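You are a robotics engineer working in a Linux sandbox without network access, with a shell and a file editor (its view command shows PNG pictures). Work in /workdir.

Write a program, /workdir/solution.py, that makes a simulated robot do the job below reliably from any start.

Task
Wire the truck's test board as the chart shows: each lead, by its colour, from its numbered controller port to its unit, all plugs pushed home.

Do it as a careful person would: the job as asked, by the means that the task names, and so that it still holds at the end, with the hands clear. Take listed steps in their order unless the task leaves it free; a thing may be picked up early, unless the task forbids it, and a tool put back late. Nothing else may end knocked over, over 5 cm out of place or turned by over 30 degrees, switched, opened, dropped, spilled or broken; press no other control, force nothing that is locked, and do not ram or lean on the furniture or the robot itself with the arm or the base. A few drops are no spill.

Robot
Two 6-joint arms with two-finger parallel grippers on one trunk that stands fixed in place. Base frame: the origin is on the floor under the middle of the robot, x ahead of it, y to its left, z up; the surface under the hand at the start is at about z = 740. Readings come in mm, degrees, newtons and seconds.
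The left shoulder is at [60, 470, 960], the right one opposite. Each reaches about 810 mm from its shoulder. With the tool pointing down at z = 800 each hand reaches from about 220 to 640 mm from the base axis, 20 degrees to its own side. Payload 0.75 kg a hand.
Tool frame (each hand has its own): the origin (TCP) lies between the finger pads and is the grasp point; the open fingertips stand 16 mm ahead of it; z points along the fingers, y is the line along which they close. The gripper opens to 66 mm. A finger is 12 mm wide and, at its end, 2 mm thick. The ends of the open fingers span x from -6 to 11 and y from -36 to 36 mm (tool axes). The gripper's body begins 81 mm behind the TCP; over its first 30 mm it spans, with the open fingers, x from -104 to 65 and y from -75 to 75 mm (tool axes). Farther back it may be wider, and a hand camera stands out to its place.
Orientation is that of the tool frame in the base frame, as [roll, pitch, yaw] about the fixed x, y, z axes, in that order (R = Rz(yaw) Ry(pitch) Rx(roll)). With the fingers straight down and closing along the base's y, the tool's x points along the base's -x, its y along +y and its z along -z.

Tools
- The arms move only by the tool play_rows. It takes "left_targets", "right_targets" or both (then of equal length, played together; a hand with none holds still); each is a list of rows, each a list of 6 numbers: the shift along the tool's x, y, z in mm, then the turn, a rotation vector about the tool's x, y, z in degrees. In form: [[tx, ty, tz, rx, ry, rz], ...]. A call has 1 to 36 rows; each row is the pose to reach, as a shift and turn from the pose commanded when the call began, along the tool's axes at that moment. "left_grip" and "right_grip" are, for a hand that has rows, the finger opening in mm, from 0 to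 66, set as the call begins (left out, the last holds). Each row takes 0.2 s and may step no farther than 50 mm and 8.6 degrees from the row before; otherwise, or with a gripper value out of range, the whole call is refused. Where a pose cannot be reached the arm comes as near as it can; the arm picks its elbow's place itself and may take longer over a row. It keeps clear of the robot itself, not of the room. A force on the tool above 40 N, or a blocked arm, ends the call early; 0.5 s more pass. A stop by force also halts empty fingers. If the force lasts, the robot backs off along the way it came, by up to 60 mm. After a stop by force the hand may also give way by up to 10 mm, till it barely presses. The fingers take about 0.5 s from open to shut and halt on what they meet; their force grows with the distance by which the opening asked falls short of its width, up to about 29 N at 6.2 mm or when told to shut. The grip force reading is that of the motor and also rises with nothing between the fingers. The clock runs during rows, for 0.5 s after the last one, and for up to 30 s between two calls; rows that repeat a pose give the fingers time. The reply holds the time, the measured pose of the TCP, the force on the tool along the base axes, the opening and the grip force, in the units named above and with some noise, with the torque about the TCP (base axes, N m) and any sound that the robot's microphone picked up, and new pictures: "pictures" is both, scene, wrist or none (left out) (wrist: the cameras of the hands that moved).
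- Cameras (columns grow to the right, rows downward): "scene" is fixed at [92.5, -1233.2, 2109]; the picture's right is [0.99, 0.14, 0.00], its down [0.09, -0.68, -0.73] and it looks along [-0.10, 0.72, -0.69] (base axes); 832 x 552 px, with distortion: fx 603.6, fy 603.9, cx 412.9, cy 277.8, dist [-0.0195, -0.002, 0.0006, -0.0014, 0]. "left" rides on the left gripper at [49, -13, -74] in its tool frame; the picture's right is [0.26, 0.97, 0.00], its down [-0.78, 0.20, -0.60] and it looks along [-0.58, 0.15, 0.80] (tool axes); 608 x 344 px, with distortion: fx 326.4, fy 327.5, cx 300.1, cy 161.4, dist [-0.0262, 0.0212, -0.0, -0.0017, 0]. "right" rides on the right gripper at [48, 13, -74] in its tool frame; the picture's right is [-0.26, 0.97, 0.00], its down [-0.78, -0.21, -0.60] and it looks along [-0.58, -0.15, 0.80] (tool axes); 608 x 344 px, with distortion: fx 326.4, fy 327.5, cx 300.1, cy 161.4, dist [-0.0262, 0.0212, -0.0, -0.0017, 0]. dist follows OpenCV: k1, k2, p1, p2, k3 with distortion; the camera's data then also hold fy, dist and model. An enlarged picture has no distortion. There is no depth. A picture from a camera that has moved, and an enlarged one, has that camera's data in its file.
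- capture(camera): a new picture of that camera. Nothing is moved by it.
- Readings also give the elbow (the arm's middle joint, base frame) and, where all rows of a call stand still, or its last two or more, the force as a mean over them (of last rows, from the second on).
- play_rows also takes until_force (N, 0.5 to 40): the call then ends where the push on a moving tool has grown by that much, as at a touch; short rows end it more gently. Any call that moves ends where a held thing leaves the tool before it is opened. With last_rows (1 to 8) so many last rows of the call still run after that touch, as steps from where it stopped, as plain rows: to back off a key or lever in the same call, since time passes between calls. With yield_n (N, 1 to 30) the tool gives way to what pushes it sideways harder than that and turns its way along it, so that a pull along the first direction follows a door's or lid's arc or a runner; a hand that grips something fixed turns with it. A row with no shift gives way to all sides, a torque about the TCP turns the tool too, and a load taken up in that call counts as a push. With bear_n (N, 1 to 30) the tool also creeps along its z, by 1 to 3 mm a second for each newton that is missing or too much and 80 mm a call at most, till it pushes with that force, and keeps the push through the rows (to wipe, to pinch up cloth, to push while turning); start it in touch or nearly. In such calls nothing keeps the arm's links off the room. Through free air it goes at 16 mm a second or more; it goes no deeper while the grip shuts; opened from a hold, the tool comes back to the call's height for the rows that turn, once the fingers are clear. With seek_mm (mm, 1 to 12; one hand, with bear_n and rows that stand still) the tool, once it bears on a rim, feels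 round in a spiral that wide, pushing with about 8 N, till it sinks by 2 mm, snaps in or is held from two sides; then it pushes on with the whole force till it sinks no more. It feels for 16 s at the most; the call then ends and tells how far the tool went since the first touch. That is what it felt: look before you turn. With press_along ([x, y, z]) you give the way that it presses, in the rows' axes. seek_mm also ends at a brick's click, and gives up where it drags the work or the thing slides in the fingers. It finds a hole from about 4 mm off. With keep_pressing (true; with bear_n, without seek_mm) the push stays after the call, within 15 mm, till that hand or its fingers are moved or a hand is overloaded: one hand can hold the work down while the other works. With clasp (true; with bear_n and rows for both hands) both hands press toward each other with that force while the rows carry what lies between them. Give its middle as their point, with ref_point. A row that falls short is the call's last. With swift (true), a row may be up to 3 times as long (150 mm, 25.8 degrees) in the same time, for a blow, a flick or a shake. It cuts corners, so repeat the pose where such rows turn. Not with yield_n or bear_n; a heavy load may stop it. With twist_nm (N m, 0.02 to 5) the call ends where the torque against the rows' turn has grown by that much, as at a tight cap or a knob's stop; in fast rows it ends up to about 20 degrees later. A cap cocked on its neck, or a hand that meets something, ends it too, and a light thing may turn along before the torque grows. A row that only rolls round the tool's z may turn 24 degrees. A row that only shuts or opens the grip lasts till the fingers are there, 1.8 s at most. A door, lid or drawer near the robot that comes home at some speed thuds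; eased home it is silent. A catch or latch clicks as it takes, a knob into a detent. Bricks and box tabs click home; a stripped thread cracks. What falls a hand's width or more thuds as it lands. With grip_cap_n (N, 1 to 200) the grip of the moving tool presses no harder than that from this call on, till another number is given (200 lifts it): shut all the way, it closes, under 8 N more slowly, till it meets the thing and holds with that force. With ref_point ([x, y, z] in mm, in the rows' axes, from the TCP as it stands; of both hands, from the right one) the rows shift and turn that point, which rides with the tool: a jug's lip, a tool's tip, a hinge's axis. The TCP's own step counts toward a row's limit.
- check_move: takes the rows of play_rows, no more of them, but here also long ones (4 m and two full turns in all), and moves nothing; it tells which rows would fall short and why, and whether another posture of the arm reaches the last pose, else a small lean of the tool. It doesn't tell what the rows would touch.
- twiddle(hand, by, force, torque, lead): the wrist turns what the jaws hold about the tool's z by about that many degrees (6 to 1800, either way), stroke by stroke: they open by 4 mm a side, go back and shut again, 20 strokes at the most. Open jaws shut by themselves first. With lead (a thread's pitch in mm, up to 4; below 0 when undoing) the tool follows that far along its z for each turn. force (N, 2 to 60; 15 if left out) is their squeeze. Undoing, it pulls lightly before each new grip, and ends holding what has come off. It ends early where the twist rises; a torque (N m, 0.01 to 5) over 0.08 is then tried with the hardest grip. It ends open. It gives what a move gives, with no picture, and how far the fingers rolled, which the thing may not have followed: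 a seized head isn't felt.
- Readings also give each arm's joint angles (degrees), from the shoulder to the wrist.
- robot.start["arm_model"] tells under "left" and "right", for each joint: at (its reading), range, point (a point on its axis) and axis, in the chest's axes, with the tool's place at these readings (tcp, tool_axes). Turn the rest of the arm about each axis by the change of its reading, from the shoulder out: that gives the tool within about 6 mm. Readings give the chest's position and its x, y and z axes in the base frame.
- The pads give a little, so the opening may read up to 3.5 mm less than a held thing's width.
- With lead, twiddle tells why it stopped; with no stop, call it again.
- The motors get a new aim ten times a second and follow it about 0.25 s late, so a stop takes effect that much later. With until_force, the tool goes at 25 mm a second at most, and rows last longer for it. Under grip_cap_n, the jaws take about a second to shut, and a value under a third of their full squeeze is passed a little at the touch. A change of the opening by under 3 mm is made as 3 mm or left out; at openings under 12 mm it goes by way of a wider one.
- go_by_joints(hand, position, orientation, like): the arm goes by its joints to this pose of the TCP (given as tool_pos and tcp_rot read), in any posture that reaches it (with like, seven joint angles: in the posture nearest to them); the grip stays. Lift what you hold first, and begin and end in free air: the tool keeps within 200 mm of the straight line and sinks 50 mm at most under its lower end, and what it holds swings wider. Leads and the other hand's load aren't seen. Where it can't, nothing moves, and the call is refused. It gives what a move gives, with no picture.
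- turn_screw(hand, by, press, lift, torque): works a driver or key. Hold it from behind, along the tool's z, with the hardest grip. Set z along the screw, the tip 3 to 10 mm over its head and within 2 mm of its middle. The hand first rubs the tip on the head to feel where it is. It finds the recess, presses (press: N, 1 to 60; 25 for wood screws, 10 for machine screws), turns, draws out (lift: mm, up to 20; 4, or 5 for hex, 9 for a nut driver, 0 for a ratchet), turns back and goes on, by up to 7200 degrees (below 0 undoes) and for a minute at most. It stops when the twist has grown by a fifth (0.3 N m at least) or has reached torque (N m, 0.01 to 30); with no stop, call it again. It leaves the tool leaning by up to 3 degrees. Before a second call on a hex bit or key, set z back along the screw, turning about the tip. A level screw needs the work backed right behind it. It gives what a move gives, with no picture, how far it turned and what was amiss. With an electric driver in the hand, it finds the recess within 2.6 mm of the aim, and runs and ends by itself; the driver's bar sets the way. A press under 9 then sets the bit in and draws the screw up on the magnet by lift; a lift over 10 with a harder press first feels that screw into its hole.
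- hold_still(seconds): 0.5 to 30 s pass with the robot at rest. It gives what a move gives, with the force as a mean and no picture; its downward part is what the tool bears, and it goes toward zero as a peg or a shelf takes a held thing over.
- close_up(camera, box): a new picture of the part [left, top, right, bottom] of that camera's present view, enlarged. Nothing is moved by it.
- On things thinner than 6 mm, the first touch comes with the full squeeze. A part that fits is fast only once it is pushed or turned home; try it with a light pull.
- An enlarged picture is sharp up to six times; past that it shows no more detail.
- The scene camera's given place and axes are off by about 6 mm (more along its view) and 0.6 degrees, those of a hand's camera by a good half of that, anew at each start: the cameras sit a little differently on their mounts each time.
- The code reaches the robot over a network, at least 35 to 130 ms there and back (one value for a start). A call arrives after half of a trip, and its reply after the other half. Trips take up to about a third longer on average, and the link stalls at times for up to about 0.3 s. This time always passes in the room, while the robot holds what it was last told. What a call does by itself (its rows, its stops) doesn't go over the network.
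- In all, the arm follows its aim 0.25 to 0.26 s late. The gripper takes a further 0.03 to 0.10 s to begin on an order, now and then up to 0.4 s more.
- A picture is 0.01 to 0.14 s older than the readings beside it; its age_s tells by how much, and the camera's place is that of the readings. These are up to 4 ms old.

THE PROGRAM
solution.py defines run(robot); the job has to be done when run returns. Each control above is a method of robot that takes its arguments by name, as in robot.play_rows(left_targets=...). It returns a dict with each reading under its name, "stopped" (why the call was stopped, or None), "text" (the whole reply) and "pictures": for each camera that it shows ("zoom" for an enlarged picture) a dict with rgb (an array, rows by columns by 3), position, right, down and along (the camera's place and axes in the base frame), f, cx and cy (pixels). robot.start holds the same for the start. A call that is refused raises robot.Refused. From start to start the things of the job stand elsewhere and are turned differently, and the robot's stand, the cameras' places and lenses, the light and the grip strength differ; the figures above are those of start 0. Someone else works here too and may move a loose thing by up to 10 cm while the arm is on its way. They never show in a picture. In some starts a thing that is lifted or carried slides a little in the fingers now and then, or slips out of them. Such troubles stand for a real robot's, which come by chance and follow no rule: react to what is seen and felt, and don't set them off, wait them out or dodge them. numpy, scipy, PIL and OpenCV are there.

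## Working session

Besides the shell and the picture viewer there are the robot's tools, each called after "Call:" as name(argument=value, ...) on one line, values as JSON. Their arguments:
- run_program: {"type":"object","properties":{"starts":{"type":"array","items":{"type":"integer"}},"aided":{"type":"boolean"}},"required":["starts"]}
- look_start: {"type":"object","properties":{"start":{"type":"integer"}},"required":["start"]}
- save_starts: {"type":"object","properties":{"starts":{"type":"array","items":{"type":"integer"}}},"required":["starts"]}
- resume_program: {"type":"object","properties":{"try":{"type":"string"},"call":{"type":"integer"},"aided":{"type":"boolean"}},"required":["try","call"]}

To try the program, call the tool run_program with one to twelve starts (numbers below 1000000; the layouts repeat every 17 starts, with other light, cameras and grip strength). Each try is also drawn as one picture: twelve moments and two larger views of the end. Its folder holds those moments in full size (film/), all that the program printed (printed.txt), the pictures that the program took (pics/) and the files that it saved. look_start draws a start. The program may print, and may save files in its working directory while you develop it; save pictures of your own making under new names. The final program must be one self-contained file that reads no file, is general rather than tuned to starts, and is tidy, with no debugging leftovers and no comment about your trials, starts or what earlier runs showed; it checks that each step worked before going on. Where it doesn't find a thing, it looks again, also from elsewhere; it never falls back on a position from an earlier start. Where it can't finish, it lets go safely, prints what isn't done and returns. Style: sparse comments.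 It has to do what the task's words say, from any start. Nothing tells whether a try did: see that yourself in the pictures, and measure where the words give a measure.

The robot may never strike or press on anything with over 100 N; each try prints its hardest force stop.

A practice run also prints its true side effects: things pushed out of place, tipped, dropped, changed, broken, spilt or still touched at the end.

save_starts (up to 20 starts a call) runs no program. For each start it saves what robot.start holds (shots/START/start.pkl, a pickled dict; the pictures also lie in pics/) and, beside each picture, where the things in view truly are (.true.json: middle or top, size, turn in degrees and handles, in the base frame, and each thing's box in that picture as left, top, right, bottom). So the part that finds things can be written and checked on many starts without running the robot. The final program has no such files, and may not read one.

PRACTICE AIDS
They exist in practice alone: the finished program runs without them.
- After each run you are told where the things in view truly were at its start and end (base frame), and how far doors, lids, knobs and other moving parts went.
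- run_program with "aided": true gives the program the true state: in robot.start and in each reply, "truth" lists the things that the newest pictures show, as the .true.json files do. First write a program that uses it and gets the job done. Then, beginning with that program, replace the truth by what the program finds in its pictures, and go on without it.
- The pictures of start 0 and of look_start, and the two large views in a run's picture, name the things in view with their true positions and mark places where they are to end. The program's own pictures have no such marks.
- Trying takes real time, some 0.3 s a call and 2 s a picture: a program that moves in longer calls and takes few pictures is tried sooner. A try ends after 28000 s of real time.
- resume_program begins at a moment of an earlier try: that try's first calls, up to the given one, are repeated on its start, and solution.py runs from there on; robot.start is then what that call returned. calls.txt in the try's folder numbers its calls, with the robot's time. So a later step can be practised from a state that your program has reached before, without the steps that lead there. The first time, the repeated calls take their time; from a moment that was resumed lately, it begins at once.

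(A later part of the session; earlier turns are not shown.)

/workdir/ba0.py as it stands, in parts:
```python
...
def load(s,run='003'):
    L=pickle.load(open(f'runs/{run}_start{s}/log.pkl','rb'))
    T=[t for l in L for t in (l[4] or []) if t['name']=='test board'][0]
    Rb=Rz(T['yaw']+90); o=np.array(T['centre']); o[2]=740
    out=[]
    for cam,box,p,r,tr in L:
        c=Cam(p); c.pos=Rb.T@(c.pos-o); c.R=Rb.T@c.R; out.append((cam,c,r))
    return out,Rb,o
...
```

View /workdir/v/a.png

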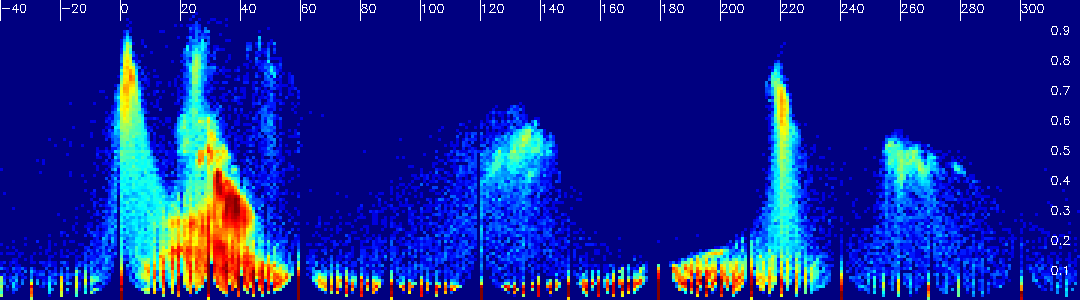

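```bash
cd /workdir && ls -la && cat lib0.py && cat lib1.py
```

```text
total 18596
drwxr-xr-x  7 agent agent     4096 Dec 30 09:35 .
drwxr-xr-x 22 root  root      4096 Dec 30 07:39 ..
-rw-r--r--  1 agent agent 18966931 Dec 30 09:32 ba.pkl
-rw-r--r--  1 agent agent     4859 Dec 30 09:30 ba0.py
-rw-r--r--  1 agent agent     3148 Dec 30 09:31 ba1.py
-rw-r--r--  1 agent agent      692 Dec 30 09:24 grid.py
-rw-r--r--  1 agent agent     3848 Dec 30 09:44 lib0.py
-rw-r--r--  1 agent agent     3141 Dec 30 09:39 lib1.py
-rw-r--r--  1 agent agent     1148 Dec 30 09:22 mont.py
drwxr-xr-x  2 agent agent     4096 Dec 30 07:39 pics
-rw-r--r--  1 agent agent      637 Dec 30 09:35 plot.py
drwxr-xr-x 14 agent agent     4096 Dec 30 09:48 runs
drwxr-xr-x 19 agent agent     4096 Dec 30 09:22 shots
-rw-r--r--  1 agent agent     7714 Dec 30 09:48 solution.py
drwxr-xr-x  3 agent agent     4096 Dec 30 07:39 start0
-rw-r--r--  1 agent agent     1408 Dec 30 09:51 t.py
drwxr-xr-x  2 agent agent     4096 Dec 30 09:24 v
import numpy as np, cv2, pickle, json, time
from scipy.spatial.transform import Rotation as Rot
np.set_printoptions(precision=2, suppress=True, linewidth=160)
def unit(v):
    v=np.asarray(v,float); return v/np.linalg.norm(v)
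def rpy(a): return Rot.from_euler('xyz',a,degrees=True).as_matrix()
def rv(v): return Rot.from_rotvec(v,degrees=True).as_matrix()
def torv(R): return Rot.from_matrix(R).as_rotvec(degrees=True)
DOWN=np.diag([-1.,1,-1])
def tilted(az,tilt,roll=0):
    return rv([0,0,az])@rv([0,-tilt,0])@DOWN@rv([0,0,roll])
class Bot:
    def __init__(s,robot):
        s.r=robot; s.last=robot.start; s.log=[]
    def pose(s,h): return np.array(s.last[h+'_tool_pos']),rpy(s.last[h+'_tcp_rot'])
    def call(s,name,**k):
        r=getattr(s.r,name)(**k)
        if 'left_tool_pos' in r: s.last=r
        return r
    def rows(s,h,p,R,step=25,ang=6,hold=1):
        p0,R0=s.pose(h)
        d=R0.T@(np.asarray(p)-p0); w=torv(R0.T@R)
        n=int(max(1,np.ceil(np.linalg.norm(d)/step),np.ceil(np.linalg.norm(w)/ang)))
        rows=[list(map(float,np.r_[d,w]*(i+1)/n)) for i in range(n)]
        return rows+[rows[-1]]*hold
    def move(s,h,p,R,grip=None,step=25,ang=6,hold=1,**k):
        rows=s.rows(h,p,R,step,ang,hold)
        k[h+'_targets']=rows
        if grip is not None: k[h+'_grip']=grip
        r=s.call('play_rows',**k)
        p1,R1=s.pose(h)
        print(h,'move',np.array(p),'err',p1-p,torv(R1@R.T),'F',r[h+'_ft_force'],'gap',r[h+'_finger_gap'],r['stopped'])
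        return r
    def pic(s,cam,box=None):
        r=s.call('capture',camera=cam) if box is None else s.call('close_up',camera=cam,box=[float(b) for b in box])
        p=r['pictures'][cam if box is None else 'zoom']
        s.log.append((cam,box,p,{k:v for k,v in s.last.items() if k not in('pictures',)},r.get('truth')))
        return p
    def save(s,n='log.pkl'): pickle.dump(s.log,open(n,'wb'))
def project(c,P):
    P=np.atleast_2d(P)-c['position']
    x=P@c['right']/(P@c['along']); y=P@c['down']/(P@c['along'])
    return np.c_[c['cx']+c['f']*x,c['cy']+c['f']*y]
SIDE={'left':1,'right':-1}
L1,L2,L3=305.85,300.0,199.7
OFF=11.23
LIM=np.array([[-175,175],[-104,70],[2,178],[-175,175],[-105,126],[-175,175]],float)
BASE=np.array([[0,0,1.],[0,1,0],[-1,0,0]])
def Rx(a):
    c,s=np.cos(np.radians(a)),np.sin(np.radians(a)); return np.array([[1,0,0],[0,c,-s],[0,s,c]])
def Ry(a):
    c,s=np.cos(np.radians(a)),np.sin(np.radians(a)); return np.array([[c,0,s],[0,1,0],[-s,0,c]])
def Rz(a):
    c,s=np.cos(np.radians(a)),np.sin(np.radians(a)); return np.array([[c,-s,0],[s,c,0],[0,0,1]])
def fk(h,q):
    m=-SIDE[h]
    A=Rz(m*q[0]); sh=np.array([60,470.*SIDE[h],960])
    el=sh+A@Ry(q[1]+OFF)@[0,0,L1]
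    F=A@Ry(q[1]+q[2]-90)
    w=el+F[:,0]*L2
    R=F@Rx(m*q[3])@Ry(q[4])@Rx(m*q[5])@BASE
    return w+R[:,2]*L3,R
def ik(h,p,R,near=None):
    m=-SIDE[h]
    w=np.asarray(p)-R[:,2]*L3-[60,470.*SIDE[h],960]
    d=np.linalg.norm(w)
    if d>L1+L2-0.5: return None
    head=np.degrees(np.arctan2(w[1],w[0]))
    a=np.degrees(np.arctan2(np.hypot(w[0],w[1]),w[2]))-np.degrees(np.arccos((L1*L1+d*d-L2*L2)/(2*L1*d)))
    b=180-np.degrees(np.arccos((L1*L1+L2*L2-d*d)/(2*L1*L2)))
    q1=a-OFF; q2=b+OFF
    M=(Rz(head)@Ry(q1+q2-90)).T@R@BASE.T
    p5=np.degrees(np.arccos(np.clip(M[0,0],-1,1)))
    r4=np.degrees(np.arctan2(M[1,0],-M[2,0])); r6=np.degrees(np.arctan2(M[0,1],M[0,2]))
    wrap=lambda x:(x+180)%360-180
    S=[np.array([m*head,q1,q2,m*r4,p5,m*r6]),np.array([m*head,q1,q2,wrap(m*r4+180),-p5,wrap(m*r6+180)])]
    if near is None: return S
    return min(S,key=lambda q:np.abs(q-near).sum())
def joints(r,h): return np.delete(np.array(r[h+'_joint angles']),2)
def jac(h,q):
    p,R=fk(h,q); J=[]
    for j in range(6):
        d=np.array(q,float); d[j]+=.01; p1,R1=fk(h,d); J.append(np.r_[(p1-p)/1000/np.radians(.01),torv(R1@R.T)/.01])
    return np.array(J).T
class Arm:
    def __init__(s,b,h,dq=np.zeros(6)):
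        s.b,s.h,s.dq=b,h,np.array(dq,float); s.cmd=None
        s.lag=np.array([[.17,2.5,.8,.3,.3,.2],[-.17,.25,-.1,-.2,-.3,-.2]])
    @property
    def q(s):
        r=s.b.last; q=joints(r,s.h); k=ik(s.h,*s.b.pose(s.h),q)
        return q if k is None or np.abs(k-q).max()>1 else k
    def pose(s): return fk(s.h,s.q+s.dq)
    def solve(s,p,R,near=None):
        return ik(s.h,p,R,(s.q if near is None else near)+s.dq)-s.dq
    def aim(s,q):
        d=q-s.q; c=q-s.lag[(d>0).astype(int),np.arange(6)]
        if s.cmd is not None: c=np.where(np.abs(d)<[.02,.02,.02,.1,.06,.15],s.cmd,c)
        return c
    def learn(s,q0):
        d=s.q-q0
        for j in range(3):
            if abs(d[j])>.3: s.lag[int(d[j]>0),j]+=.3*(s.q[j]-s.cmd[j]-s.lag[int(d[j]>0),j])
    def rec(s,tag,r,q=None):
        s.b.trace.append((s.h,tag,None if s.cmd is None else s.cmd.copy(),s.q,q,{k:v for k,v in r.items() if k!='pictures'}))
    def jump(s,q):
        c=s.aim(q); p,R=fk(s.h,c); q0=s.q
        r=s.b.call('go_by_joints',hand=s.h,position=p.tolist(),orientation=Rot.from_matrix(R).as_euler('xyz',degrees=True).tolist(),like=np.insert(c,2,0).tolist())
        s.cmd=c; s.rec('jump',r,q); return r
    def play(s,cs,grip=None,**k):
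        p0,R0=fk(s.h,s.cmd); rows=[]
        for c in cs:
            p,R=fk(s.h,c); rows.append(np.r_[R0.T@(p-p0),torv(R0.T@R)].tolist())
        k[s.h+'_targets']=rows
        if grip is not None: k[s.h+'_grip']=grip
        r=s.b.call('play_rows',**k); s.cmd=cs[-1]; return r
    def step(s,q,size=12,hold=1,**k):
        c=s.aim(q); q0=s.q; p0,R0=fk(s.h,s.cmd); p,R=fk(s.h,c)
        n=int(max(1,np.ceil(np.linalg.norm(p-p0)/size),np.ceil(np.abs(c-s.cmd).max()/4)))
        c0=np.where(c==s.cmd,c,c-(q-q0))
        r=s.play([c0+(c-c0)*(i+1)/n for i in range(n)]+[c]*hold,**k); s.learn(q0); s.rec('step',r,q); return r
    def settle(s,p,R,tol=.4,n=4,**k):
        q=s.solve(p,R); es=[]
        for i in range(n):
            r=s.step(q,**k); e=s.pose()[0]-p; es.append(round(float(np.linalg.norm(e)),1))
            if es[-1]<tol: break
        print('settle',es); return r
    def line(s,way,size=25,hold=1,**k):
        p0,R0=s.pose(); q=s.q; cs=[]; c=s.cmd
        for p,R in way:
            w=torv(R@R0.T); n=int(max(1,np.ceil(np.linalg.norm(p-p0)/size),np.ceil(np.linalg.norm(w)/5)))
            for i in range(1,n+1):
                q1=s.solve(p0+(p-p0)*i/n,rv(w*i/n)@R0,q); d=q1-q; q=q1
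                c=np.where(np.abs(d)<.01,c,q-s.lag[(d>0).astype(int),np.arange(6)]); cs.append(c)
            p0,R0=p,R
        cs+=[c]*hold
        while cs:
            r=s.play(cs[:36],**k); cs=cs[36:]
        s.rec('line',r,q); print('line',s.pose()[0]-p,s.q,r[s.h+'_ft_force'],r['stopped']); return r
    def grip(s,g,n=3,**k):
        r=s.play([s.cmd]*n,grip=g,**k); s.rec('grip',r); return r
def look(eye_target,az,tilt,dist,h,roll=0):
    R=tilted(az,tilt,roll); al=np.array([-.58,.15*SIDE[h],.8]); cp=np.array([49,-13*SIDE[h],-74.])
    return np.asarray(eye_target)-R@(cp+al*dist),R
def truth(r,name): return [t for t in r.get('truth',[]) if t['name']==name]
```

```bash
cd /workdir && cat ba0.py && cat ba1.py && cat grid.py && cat solution.py && ls runs
```

```text
from lib0 import *
from scipy.optimize import least_squares
from scipy.ndimage import map_coordinates
import sys
class Cam:
    def __init__(s,p):
        s.pos=np.array(p['position'],float)
        R=np.c_[p['right'],p['down'],p['along']]; u,_,v=np.linalg.svd(R); s.R=u@v
        s.f,s.cx,s.cy=p['f'],p['cx'],p['cy']; s.rgb=p['rgb']
        if 'dist' in p:
            K=np.array([[p['f'],0,s.cx],[0,p['fy'],s.cy],[0,0,1]]); K2=K.copy(); K2[1,1]=s.f
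            s.rgb=cv2.undistort(s.rgb,K,np.array(p['dist']),None,K2)
    def moved(s,x):
        c=object.__new__(Cam); c.__dict__=dict(s.__dict__); c.pos=s.pos+x[:3]; c.R=rv(x[3:])@s.R; return c
    def px(s,P):
        Q=(np.asarray(P)-s.pos)@s.R
        return Q[...,:2]/np.maximum(Q[...,2:],1)*s.f+[s.cx,s.cy]
    def at(s,uv,img=None):
        img=s.rgb if img is None else img
        sh=uv.shape[:-1]; uv=uv.reshape(-1,sh[-1],2).astype(np.float32)
        return cv2.remap(img.astype(np.float32),uv[...,0],uv[...,1],cv2.INTER_LINEAR,borderValue=(np.nan,)*3).reshape(sh+img.shape[2:])
names=['zb','zc','zu','cx0','cx1','cy','ux0','ux1','uy','u1','u2','px','pp','sx','bx','by']
G0=np.array([12,36,34,-58,2,74,-60,-14,24,130,215,-20,36,-30,75,260.])
def boxes(G):
    zb,zc,zu,cx0,cx1,cy,ux0,ux1,uy,u1,u2,px,pp,sx,bx,by=G
    B=[([cx0,-cy,zb],[cx1,cy,zc])]+[([ux0,y-uy,zb],[ux1,y+uy,zu]) for y in (u2,u1,-u1,-u2)]+[([-bx,-by,0],[bx,by,zb])]
    S=[[px,pp*k,zc] for k in (1.5,.5,-.5,-1.5)]+[[sx,y,zu] for y in (u2,u1,-u1,-u2)]
    return np.array(B,float),np.array(S,float)
def hidden(B,P,eye):
    d=eye-P; o=P+d/np.linalg.norm(d,axis=1)[:,None]*1.0
    t0=(B[:,None,0]+.2-o)/d; t1=(B[:,None,1]-.2-o)/d
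    a=np.minimum(t0,t1).max(2); b=np.maximum(t0,t1).min(2)
    return ((a<b)&(b>0)).any(0)
def edge_samples(B,eye):
    out=[]
    for i,(lo,hi) in enumerate(B):
        front=np.array([eye<lo,eye>hi])
        for ax in range(3):
            a,b=(ax+1)%3,(ax+2)%3
            for sa in (0,1):
                for sb in (0,1):
                    if front[sa,a]==front[sb,b]: continue
                    L=hi[ax]-lo[ax]
                    for t in np.linspace(4/L,1-4/L,max(2,int(L/5))):
                        f=np.zeros(3); f[ax]=t; f[a]=sa; f[b]=sb; out.append(np.r_[i,ax,f])
    return np.array(out)
def epts(B,E):
    i=E[:,0].astype(int); return B[i,0]+(B[i,1]-B[i,0])*E[:,2:]
def measure(c,G,rng):
    B,S=boxes(G); E=edge_samples(B,c.pos); P=epts(B,E)
    k=~hidden(B,P,c.pos)&((P-c.pos)@c.R[:,2]>30); E,P=E[k],P[k]
    u=c.px(P); t=c.px(P+np.eye(3)[E[:,1].astype(int)])-u; n=np.c_[-t[:,1],t[:,0]]; n/=np.linalg.norm(n,axis=1)[:,None]
    o=np.arange(-rng-1,rng+1.01,.5)
    prof=np.sqrt(c.at(u[:,None]+o[None,:,None]*n[:,None])+4)
    g=np.linalg.norm(prof[:,4:]-prof[:,:-4],axis=2); ok=np.isfinite(g).all(1); g=np.nan_to_num(g)
    j=np.clip((g*(1-.3*(o[2:-2]/rng)**2)).argmax(1),1,g.shape[1]-2); r=np.arange(len(j))
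    a,b,d=g[r,j-1],g[r,j],g[r,j+1]; sub=np.clip(.5*(a-d)/np.minimum(a-2*b+d,-1e-6),-1,1)
    ok&=b>1.2
    m=u+(o[2:-2][j]+sub*.5)[:,None]*n
    rings=[]
    for i,s in enumerate(S):
        g1=np.arange(-12,12.01,.25); X,Y=np.meshgrid(g1,g1,indexing='ij')
        if (s-c.pos)@c.R[:,2]<40 or c.pos[2]-s[2]<.25*np.linalg.norm(s-c.pos): continue
        im=c.at(c.px(s+np.dstack([X,Y,0*X])))
        if not np.isfinite(im).all(): continue
        w=im.min(2); rr=np.hypot(X,Y)[24:-24,24:-24]
        T=np.exp(-.5*((rr-3.7)/.55)**2).astype(np.float32)
        sc=cv2.matchTemplate(w,T,cv2.TM_CCOEFF_NORMED); sc=cv2.resize(sc,None,fx=5,fy=5,interpolation=cv2.INTER_CUBIC)
        a,b=np.unravel_index(sc.argmax(),sc.shape)
        if sc.max()>.55: rings.append(np.r_[i,c.px(s+[(a-2)/20-6,(b-2)/20-6,0]),sc.max()])
    return E[ok],m[ok],n[ok],np.array(rings).reshape(-1,4)
def resid(c,G,M):
    B,S=boxes(G); E,m,n,Rg=M
    return np.r_[((c.px(epts(B,E))-m)*n).sum(1),4*(c.px(S[Rg[:,0].astype(int)])-Rg[:,1:3]).ravel()]
def draw(c,G,M=None):
    im=cv2.resize(c.rgb[...,::-1],None,fx=2,fy=2); B,S=boxes(G); E=edge_samples(B,c.pos); P=epts(B,E); P=P[~hidden(B,P,c.pos)]
    for u in np.r_[c.px(P),c.px(S)]:
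        if np.abs(u).max()<2000: cv2.circle(im,(int(u[0]*2+1),int(u[1]*2+1)),2,(0,255,255),-1)
    return im[::-1,::-1]
def load(s,run='003'):
    L=pickle.load(open(f'runs/{run}_start{s}/log.pkl','rb'))
    T=[t for l in L for t in (l[4] or []) if t['name']=='test board'][0]
    Rb=Rz(T['yaw']+90); o=np.array(T['centre']); o[2]=740
    out=[]
    for cam,box,p,r,tr in L:
        c=Cam(p); c.pos=Rb.T@(c.pos-o); c.R=Rb.T@c.R; out.append((cam,c,r))
    return out,Rb,o
if __name__=='__main__':
    ims=[]
    for s in [0,2,11]:
        C,Rb,o=load(s)
        for k in [1,2,10,11]:
            ims.append(cv2.resize(draw(C[k][1],G0),None,fx=.33,fy=.33,interpolation=cv2.INTER_AREA))
    cv2.imwrite('v/a.png',np.vstack([np.hstack(ims[i:i+4]) for i in range(0,12,4)]))
from ba0 import *
HUE=dict(red=0,orange=25,yellow=52,green=135,blue=215,purple=265)
def classes(rgb):
    im=cv2.GaussianBlur(rgb,(0,0),.8).astype(np.float32)
    hsv=cv2.cvtColor(im/255,cv2.COLOR_RGB2HSV); H,S,V=cv2.split(hsv)
    out={}
    for n,(lo,hi,s) in dict(red=(-20,12,.55),green=(100,170,.35),blue=(200,235,.5),purple=(245,300,.33)).items():
        out[n]=(((H-lo)%360<hi-lo)&(S>s)&(V>.12)).astype(np.float32)
    return out
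def coarse(c,G):
    B,S=boxes(G); K=classes(c.rgb); best=(-1e9,None)
    for roll in (-4,0,4):
      for dz in (-12,0,12):
        d=c.moved(np.r_[c.R[:,2]*dz,c.R[:,2]*roll]); sc=0
        for n,(lo,hi) in zip(['blue','green','red','purple'],B[1:5]):
            P=np.array([[x,y,z] for x in (lo[0],hi[0]) for y in (lo[1],hi[1]) for z in (lo[2],hi[2])])
            if ((P-d.pos)@d.R[:,2]).min()<20: continue
            u=(d.px(P)+[80,80])/2; T=np.zeros((252,384),np.float32)
            cv2.fillConvexPoly(T,cv2.convexHull(u.round().astype(np.int32)),1)
            T=T*1.5-.5*cv2.dilate(T,np.ones((11,11)))
            sc=sc+cv2.matchTemplate(T,cv2.resize(K[n],None,fx=.5,fy=.5,interpolation=cv2.INTER_AREA),cv2.TM_CCORR)
        if np.isscalar(sc): continue
        a,b=np.unravel_index(sc.argmax(),sc.shape)
        if sc.max()>best[0]:
            du=-(np.array([b,a])*2-80)
            w=d.R@np.degrees([du[1]/c.f,-du[0]/c.f,0])*.85
            best=(sc.max(),d.moved(np.r_[0,0,0,w]))
    return best
def refine(c,c0,G,rngs=(14,10,7,5,3,3)):
    for rng in rngs:
        M=measure(c,G,rng)
        if len(M[0])<20: return None,None
        def f(x):
            d=c.moved(x); return np.r_[resid(d,G,M),(d.pos-c0.pos)/10,torv(d.R@c0.R.T)/3]
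        x=least_squares(f,np.zeros(6),loss='cauchy',f_scale=max(.7,rng/4)).x; c=c.moved(x)
    return c,M
if __name__=='__main__':
    V=[]
    for s in [0,2,11]:
        C,Rb,o=load(s)
        for k in [0,1,2,3,7,9,10,11,12,16]:
            cam,c0,r=C[k]
            sc,c=coarse(c0,G0); c,M=refine(c,c0,G0)
            V.append([s,k,cam,c0,c,r])
    G=G0.copy()
    for it in range(4):
        Ms=[measure(v[4],G,3) for v in V]
        good=[i for i,v in enumerate(V) if (np.abs(resid(v[4],G,Ms[i]))<1.2).mean()>.45]
        def f(x):
            g=x[:len(G)]
            return np.concatenate([resid(V[i][4].moved(x[len(G)+6*j:len(G)+6*j+6]),g,Ms[i]) for j,i in enumerate(good)]+[[(g[12]-36)*1000,(g[11]+20)*1000]])
        x=least_squares(f,np.r_[G,np.zeros(6*len(good))],loss='cauchy',f_scale=.7,max_nfev=15).x
        G=x[:len(G)]
        for j,i in enumerate(good): V[i][4]=V[i][4].moved(x[len(G)+6*j:len(G)+6*j+6])
        print(len(good),dict(zip(names,G.round(1).tolist())))
        for v in V: v[4]=refine(v[4],v[3],G,(7,5,3))[0]
    for s,k,cam,c0,c,r in V:
        M=measure(c,G,3); e=resid(c,G,M)
        print(s,k,cam[0],(c.pos-c0.pos).round(1),torv(c.R@c0.R.T).round(1),len(M[0]),len(M[3]),(np.abs(e)<1).mean().round(2))
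    pickle.dump((V,G),open('ba.pkl','wb'))
    ims=[cv2.resize(draw(v[4],G),None,fx=.33,fy=.33,interpolation=cv2.INTER_AREA) for v in V[:20]]
    cv2.imwrite('v/a.png',np.vstack([np.hstack(ims[i:i+4]) for i in range(0,20,4)]))
import sys,cv2,numpy as np,glob
# grid.py out cols width files...
out,cols,w=sys.argv[1],int(sys.argv[2]),int(sys.argv[3])
ims=[]
for f in sys.argv[4:]:
    im=cv2.imread(f)
    if 'scene' not in f and 'film' not in f and '/v/' not in f and not f.startswith('v/'): im=im[::-1,::-1].copy()
    h=int(w*0.6)
    s=min(w/im.shape[1],h/im.shape[0]); im=cv2.resize(im,None,fx=s,fy=s,interpolation=cv2.INTER_AREA)
    o=np.zeros((h,w,3),np.uint8); o[:im.shape[0],:im.shape[1]]=im[:h,:w]
    cv2.putText(o,f.split('/')[-1][:-4],(3,14),0,.5,(0,255,255),1); ims.append(o)
while len(ims)%cols: ims.append(ims[0]*0)
cv2.imwrite(out,np.vstack([np.hstack(ims[i:i+cols]) for i in range(0,len(ims),cols)]))
import numpy as np, cv2, pickle, json, time
from scipy.spatial.transform import Rotation as Rot
np.set_printoptions(precision=2, suppress=True, linewidth=160)
def unit(v):
    v=np.asarray(v,float); return v/np.linalg.norm(v)
def rpy(a): return Rot.from_euler('xyz',a,degrees=True).as_matrix()
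def rv(v): return Rot.from_rotvec(v,degrees=True).as_matrix()
def torv(R): return Rot.from_matrix(R).as_rotvec(degrees=True)
DOWN=np.diag([-1.,1,-1])
def tilted(az,tilt,roll=0):
    return rv([0,0,az])@rv([0,-tilt,0])@DOWN@rv([0,0,roll])
class Bot:
    def __init__(s,robot):
        s.r=robot; s.last=robot.start; s.log=[]
    def pose(s,h): return np.array(s.last[h+'_tool_pos']),rpy(s.last[h+'_tcp_rot'])
    def call(s,name,**k):
        r=getattr(s.r,name)(**k)
        if 'left_tool_pos' in r: s.last=r
        return r
    def rows(s,h,p,R,step=25,ang=6,hold=1):
        p0,R0=s.pose(h)
        d=R0.T@(np.asarray(p)-p0); w=torv(R0.T@R)
        n=int(max(1,np.ceil(np.linalg.norm(d)/step),np.ceil(np.linalg.norm(w)/ang)))
        rows=[list(map(float,np.r_[d,w]*(i+1)/n)) for i in range(n)]
        return rows+[rows[-1]]*hold
    def move(s,h,p,R,grip=None,step=25,ang=6,hold=1,**k):
        rows=s.rows(h,p,R,step,ang,hold)
        k[h+'_targets']=rows
        if grip is not None: k[h+'_grip']=grip
        r=s.call('play_rows',**k)
        p1,R1=s.pose(h)
        print(h,'move',np.array(p),'err',p1-p,torv(R1@R.T),'F',r[h+'_ft_force'],'gap',r[h+'_finger_gap'],r['stopped'])
        return r
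    def pic(s,cam,box=None):
        r=s.call('capture',camera=cam) if box is None else s.call('close_up',camera=cam,box=[float(b) for b in box])
        p=r['pictures'][cam if box is None else 'zoom']
        s.log.append((cam,box,p,{k:v for k,v in s.last.items() if k not in('pictures',)},r.get('truth')))
        return p
    def save(s,n='log.pkl'): pickle.dump(s.log,open(n,'wb'))
def project(c,P):
    P=np.atleast_2d(P)-c['position']
    x=P@c['right']/(P@c['along']); y=P@c['down']/(P@c['along'])
    return np.c_[c['cx']+c['f']*x,c['cy']+c['f']*y]
SIDE={'left':1,'right':-1}
L1,L2,L3=305.85,300.0,199.7
OFF=11.23
LIM=np.array([[-175,175],[-104,70],[2,178],[-175,175],[-105,126],[-175,175]],float)
BASE=np.array([[0,0,1.],[0,1,0],[-1,0,0]])
def Rx(a):
    c,s=np.cos(np.radians(a)),np.sin(np.radians(a)); return np.array([[1,0,0],[0,c,-s],[0,s,c]])
def Ry(a):
    c,s=np.cos(np.radians(a)),np.sin(np.radians(a)); return np.array([[c,0,s],[0,1,0],[-s,0,c]])
def Rz(a):
    c,s=np.cos(np.radians(a)),np.sin(np.radians(a)); return np.array([[c,-s,0],[s,c,0],[0,0,1]])
def fk(h,q):
    m=-SIDE[h]
    A=Rz(m*q[0]); sh=np.array([60,470.*SIDE[h],960])
    el=sh+A@Ry(q[1]+OFF)@[0,0,L1]
    F=A@Ry(q[1]+q[2]-90)
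    w=el+F[:,0]*L2
    R=F@Rx(m*q[3])@Ry(q[4])@Rx(m*q[5])@BASE
    return w+R[:,2]*L3,R
def ik(h,p,R,near=None):
    m=-SIDE[h]
    w=np.asarray(p)-R[:,2]*L3-[60,470.*SIDE[h],960]
    d=np.linalg.norm(w)
    if d>L1+L2-0.5: return None
    head=np.degrees(np.arctan2(w[1],w[0]))
    a=np.degrees(np.arctan2(np.hypot(w[0],w[1]),w[2]))-np.degrees(np.arccos((L1*L1+d*d-L2*L2)/(2*L1*d)))
    b=180-np.degrees(np.arccos((L1*L1+L2*L2-d*d)/(2*L1*L2)))
    q1=a-OFF; q2=b+OFF
    M=(Rz(head)@Ry(q1+q2-90)).T@R@BASE.T
    p5=np.degrees(np.arccos(np.clip(M[0,0],-1,1)))
    r4=np.degrees(np.arctan2(M[1,0],-M[2,0])); r6=np.degrees(np.arctan2(M[0,1],M[0,2]))
    wrap=lambda x:(x+180)%360-180
    S=[np.array([m*head,q1,q2,m*r4,p5,m*r6]),np.array([m*head,q1,q2,wrap(m*r4+180),-p5,wrap(m*r6+180)])]
    if near is None: return S
    return min(S,key=lambda q:np.abs(q-near).sum())
def joints(r,h): return np.delete(np.array(r[h+'_joint angles']),2)
def jac(h,q):
    p,R=fk(h,q); J=[]
    for j in range(6):
        d=np.array(q,float); d[j]+=.01; p1,R1=fk(h,d); J.append(np.r_[(p1-p)/1000/np.radians(.01),torv(R1@R.T)/.01])
    return np.array(J).T
class Arm:
    def __init__(s,b,h,dq=np.zeros(6)):
        s.b,s.h,s.dq=b,h,np.array(dq,float); s.cmd=None
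        s.lag=np.array([[.17,2.5,.8,.3,.3,.2],[-.17,.25,-.1,-.2,-.3,-.2]])
    @property
    def q(s):
        r=s.b.last; q=joints(r,s.h); k=ik(s.h,*s.b.pose(s.h),q)
        return q if k is None or np.abs(k-q).max()>1 else k
    def pose(s): return fk(s.h,s.q+s.dq)
    def solve(s,p,R,near=None):
        return ik(s.h,p,R,(s.q if near is None else near)+s.dq)-s.dq
    def aim(s,q):
        d=q-s.q; c=q-s.lag[(d>0).astype(int),np.arange(6)]
        if s.cmd is not None: c=np.where(np.abs(d)<[.02,.02,.02,.1,.06,.15],s.cmd,c)
        return c
    def learn(s,q0):
        d=s.q-q0
        for j in range(3):
            if abs(d[j])>.3: s.lag[int(d[j]>0),j]+=.3*(s.q[j]-s.cmd[j]-s.lag[int(d[j]>0),j])
    def rec(s,tag,r,q=None):
        s.b.trace.append((s.h,tag,None if s.cmd is None else s.cmd.copy(),s.q,q,{k:v for k,v in r.items() if k!='pictures'}))
    def jump(s,q):
        c=s.aim(q); p,R=fk(s.h,c); q0=s.q
        r=s.b.call('go_by_joints',hand=s.h,position=p.tolist(),orientation=Rot.from_matrix(R).as_euler('xyz',degrees=True).tolist(),like=np.insert(c,2,0).tolist())
        s.cmd=c; s.rec('jump',r,q); return r
    def play(s,cs,grip=None,**k):
        p0,R0=fk(s.h,s.cmd); rows=[]
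        for c in cs:
            p,R=fk(s.h,c); rows.append(np.r_[R0.T@(p-p0),torv(R0.T@R)].tolist())
        k[s.h+'_targets']=rows
        if grip is not None: k[s.h+'_grip']=grip
        r=s.b.call('play_rows',**k); s.cmd=cs[-1]; return r
    def step(s,q,size=12,hold=1,**k):
        c=s.aim(q); q0=s.q; p0,R0=fk(s.h,s.cmd); p,R=fk(s.h,c)
        n=int(max(1,np.ceil(np.linalg.norm(p-p0)/size),np.ceil(np.abs(c-s.cmd).max()/4)))
        c0=np.where(c==s.cmd,c,c-(q-q0))
        r=s.play([c0+(c-c0)*(i+1)/n for i in range(n)]+[c]*hold,**k); s.learn(q0); s.rec('step',r,q); return r
    def settle(s,p,R,tol=.4,n=4,**k):
        q=s.solve(p,R); es=[]
        for i in range(n):
            r=s.step(q,**k); e=s.pose()[0]-p; es.append(round(float(np.linalg.norm(e)),1))
            if es[-1]<tol: break
        print('settle',es); return r
    def line(s,way,size=25,hold=1,**k):
        p0,R0=s.pose(); q=s.q; cs=[]; c=s.cmd
        for p,R in way:
            w=torv(R@R0.T); n=int(max(1,np.ceil(np.linalg.norm(p-p0)/size),np.ceil(np.linalg.norm(w)/5)))
            for i in range(1,n+1):
                q1=s.solve(p0+(p-p0)*i/n,rv(w*i/n)@R0,q); d=q1-q; q=q1
                c=np.where(np.abs(d)<.01,c,q-s.lag[(d>0).astype(int),np.arange(6)]); cs.append(c)
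            p0,R0=p,R
        cs+=[c]*hold
        while cs:
            r=s.play(cs[:36],**k); cs=cs[36:]
        s.rec('line',r,q); print('line',s.pose()[0]-p,s.q,r[s.h+'_ft_force'],r['stopped']); return r
    def grip(s,g,n=3,**k):
        r=s.play([s.cmd]*n,grip=g,**k); s.rec('grip',r); return r
def look(eye_target,az,tilt,dist,h,roll=0):
    R=tilted(az,tilt,roll); al=np.array([-.58,.15*SIDE[h],.8]); cp=np.array([49,-13*SIDE[h],-74.])
    return np.asarray(eye_target)-R@(cp+al*dist),R
def truth(r,name): return [t for t in r.get('truth',[]) if t['name']==name]
def run(robot):
    b=Bot(robot); b.trace=[]
    A=Arm(b,'right'); B=Arm(b,'left')
    try:
        for a,s in [(A,-1),(B,1)]:
            a.jump(a.solve([330,s*250,1030],tilted(0,20)))
            a.line([(np.array([450,s*250,1080.]),tilted(s*5,70))])
            for g in [66,45,28,12,0]:
                a.grip(g,4); b.pic(a.h)
        B.grip(66); A.grip(22)
        B.line([(np.array([380,230,1000.]),tilted(-90,45))])
        A.line([(np.array([400,-150,900.]),tilted(0,0))])
        b.pic('left'); b.pic('left',[200,100,420,300])
        A.line([(np.array([400,-150,900.]),tilted(90,0))])
        b.pic('left'); b.pic('left',[200,100,420,300])
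    finally:
        b.save(); pickle.dump(b.trace,open('trace.pkl','wb'))
002_start0
003_start0
003_start11
003_start2
004_start0
005_start0
006_start0
007_start0
008_start0
009_start0
010_start0
011_start2
```

View /workdir/start0/pics/000_scene.png

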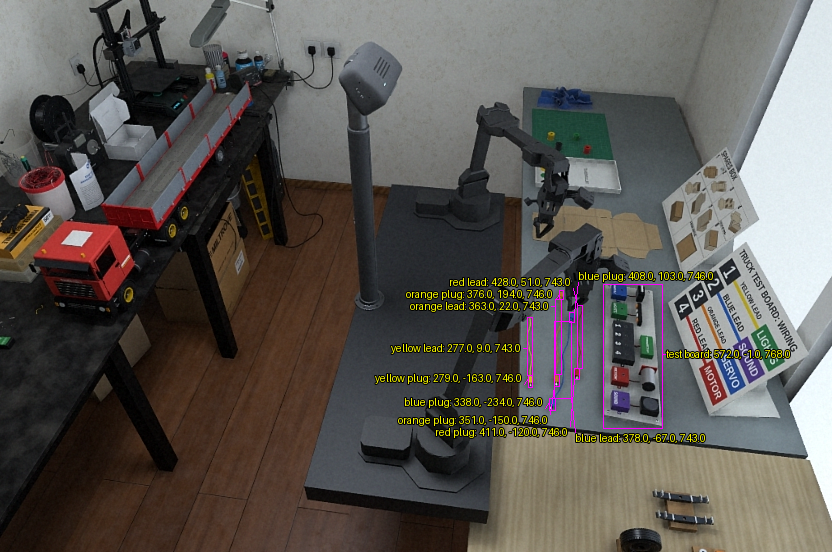

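```bash
cd /workdir && python grid.py v/a.png 3 520 runs/003_start0/pics/*.png && ls runs/003_start0/pics/*.png runs/008_start0/pics/*.png runs/010_start0/pics/*.png runs/010_start0/ && python -c "
import pickle
s=pickle.load(open('shots/0/start.pkl','rb'))
print([k for k in s]); print(s['pictures']['right'].keys())
print(s['text'][:1500])
import json
print(json.dumps(json.load(open('shots/0/pics/000_scene.true.json')))[:3000])
"
```

```text
runs/003_start0/pics/000_left.png
runs/003_start0/pics/000_right.png
runs/003_start0/pics/000_scene.png
runs/003_start0/pics/002_right.png
runs/003_start0/pics/004_right.png
runs/003_start0/pics/006_right.png
runs/003_start0/pics/008_right.png
runs/003_start0/pics/011_right.png
runs/003_start0/pics/013_right.png
runs/003_start0/pics/015_right.png
runs/003_start0/pics/018_right.png
runs/003_start0/pics/020_right.png
runs/003_start0/pics/024_left.png
runs/003_start0/pics/026_left.png
runs/003_start0/pics/028_left.png
runs/003_start0/pics/030_left.png
runs/003_start0/pics/033_left.png
runs/003_start0/pics/035_left.png
runs/003_start0/pics/037_left.png
runs/003_start0/pics/040_left.png
runs/003_start0/pics/042_left.png
runs/003_start0/pics/044_scene.png
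runs/003_start0/pics/045_zoom.png
runs/008_start0/pics/000_left.png
runs/008_start0/pics/000_right.png
runs/008_start0/pics/000_scene.png
runs/008_start0/pics/006_right.png
runs/008_start0/pics/009_right.png
runs/008_start0/pics/010_zoom.png
runs/008_start0/pics/013_right.png
runs/008_start0/pics/015_right.png
runs/008_start0/pics/016_left.png
runs/008_start0/pics/019_right.png
runs/008_start0/pics/022_right.png
runs/008_start0/pics/025_left.png
runs/008_start0/pics/026_zoom.png
runs/008_start0/pics/027_zoom.png
runs/008_start0/pics/028_right.png
runs/010_start0/pics/030_right.png
runs/010_start0/pics/032_zoom.png
runs/010_start0/pics/034_zoom.png
runs/010_start0/pics/036_zoom.png
runs/010_start0/pics/039_zoom.png
runs/010_start0/pics/041_zoom.png
runs/010_start0/pics/043_zoom.png
runs/010_start0/pics/045_zoom.png
runs/010_start0/pics/048_zoom.png
runs/010_start0/pics/050_zoom.png
runs/010_start0/pics/052_zoom.png
runs/010_start0/pics/054_zoom.png
runs/010_start0/pics/057_zoom.png
runs/010_start0/pics/059_zoom.png

runs/010_start0/:
calls.txt
film
film.png
log.pkl
pics
printed.txt
solution.py
trace.pkl
['stopped', 'text', 'clock', 'left_tool_pos', 'left_tcp_rot', 'left_ft_force', 'left_moment', 'left_finger_gap', 'left_grasp_force', 'left_joint angles', 'left_elbow', 'right_tool_pos', 'right_tcp_rot', 'right_ft_force', 'right_moment', 'right_finger_gap', 'right_grasp_force', 'right_joint angles', 'right_elbow', 'chest position', 'chest axes', 'pictures', 'arm_model']
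dict_keys(['position', 'right', 'down', 'along', 'f', 'cx', 'cy', 'fy', 'dist', 'model', 'age_s', 'rgb'])
clock: 0.0
left_tool_pos: [267.8, 110.9, 1077.5]
left_tcp_rot: [179.5, -0.4, -180.0]
left_ft_force: [-0.2, -0.7, 0.3]
left_moment: [-0.01, 0.0, 0.0]
left_finger_gap: 66.1
left_grasp_force: 0.0
left_joint angles: [59.9, 11.7, 0.0, 71.4, 0.1, 97.5, 59.8]
left_elbow: [120.1, 367.0, 1242.1]
right_tool_pos: [338.7, -104.9, 1035.2]
right_tcp_rot: [-179.5, -0.4, -179.9]
right_ft_force: [0.4, -0.4, -1.3]
right_moment: [-0.01, -0.02, 0.03]
right_finger_gap: 66.1
right_grasp_force: 0.0
right_joint angles: [52.6, 20.7, 0.0, 66.3, 0.1, 93.7, 52.6]
right_elbow: [158.0, -341.1, 1219.1]
chest position: [0.1, -0.0, 960.1]
chest axes: [[1.0, 0.0004, 0.0], [-0.0004, 1.0, 0.0], [0.0, 0.0, 1.0]]
{"time_s": 0.0, "things": [{"name": "orange lead", "centre": [363.0, 22.0, 743.0], "corners": [[351.0, -133.0, 746.0], [351.0, -133.0, 746.0], [375.0, 176.0, 746.0], [375.0, 176.0, 746.0]], "top_z": 746.0, "box": [555, 299, 561, 374]}, {"name": "orange plug", "centre": [376.0, 194.0, 746.0], "size": [12.0, 12.0, 40.0], "yaw": -84.0, "tilt": 90, "foot_top_z": [740.0, 752.0], "box": [559, 290, 563, 299]}, {"name": "orange plug", "centre": [351.0, -150.0, 746.0], "size": [12.0, 12.0, 40.0], "yaw": -107.0, "tilt": 90, "foot_top_z": [740.0, 752.0], "box": [554, 374, 559, 386]}, {"name": "yellow lead", "centre": [277.0, 9.0, 743.0], "corners": [[273.0, 164.0, 746.0], [279.0, -146.0, 746.0], [279.0, -146.0, 746.0], [273.0, 164.0, 746.0]], "top_z": 746.0, "box": [527, 317, 532, 375]}, {"name": "yellow plug", "centre": [273.0, 182.0, 746.0], "size": [12.0, 12.0, 40.0], "yaw": -79.0, "tilt": 90, "foot_top_z": [740.0, 752.0]}, {"name": "yellow plug", "centre": [279.0, -163.0, 746.0], "size": [12.0, 12.0, 40.0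], "yaw": -108.0, "tilt": 90, "foot_top_z": [740.0, 752.0], "box": [528, 375, 532, 387]}, {"name": "red lead", "centre": [428.0, 51.0, 743.0], "corners": [[413.0, -103.0, 746.0], [413.0, -103.0, 746.0], [442.0, 206.0, 746.0], [442.0, 206.0, 746.0]], "top_z": 746.0, "box": [577, 305, 582, 368]}, {"name": "red plug", "centre": [444.0, 224.0, 746.0], "size": [12.0, 12.0, 40.0], "yaw": -70.0, "tilt": 90, "foot_top_z": [740.0, 752.0]}, {"name": "red plug", "centre": [411.0, -120.0, 746.0], "size": [12.0, 12.0, 40.0], "yaw": -125.0, "tilt": 90, "foot_top_z": [740.0, 752.0], "box": [574, 368, 579, 379]}, {"name": "blue lead", "centre": [378.0, -67.0, 743.0], "corners": [[344.0, -217.0, 746.0], [344.0, -217.0, 746.0], [403.0, 86.0, 746.0], [403.0, 86.0, 746.0]], "top_z": 746.0, "box": [554, 321, 571, 398]}, {"name": "blue plug", "centre": [408.0, 103.0, 746.0], "size": [12.0, 12.0, 40.0], "yaw": -67.0, "tilt": 90, "foot_top_z": [740.0, 752.0], "box": [569, 312, 574, 322]}, {"name": "blue plug", "centre": [338.0, -234.0, 746.0], "size": [12.0, 12.0, 40.0], "yaw": -127.0, "tilt": 90, "foot_top_z": [740.0, 752.0], "box": [549, 398, 555, 410]}, {"name": "test board", "centre": [572.0, -1.0, 768.0], "size": [520.0, 150.0, 55.0], "yaw": -95.0, "tilt": 0, "foot_top_z": [740.0, 795.0], "box": [603, 284, 662, 428]}, {"name": "printed battery cover", "centre": [430.0, 360.0, 749.0], "size": [44.0, 72.0, 18.0], "yaw": -85.0, "tilt": 0, "foot_top_z": [740.0, 758.0]}]}
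```

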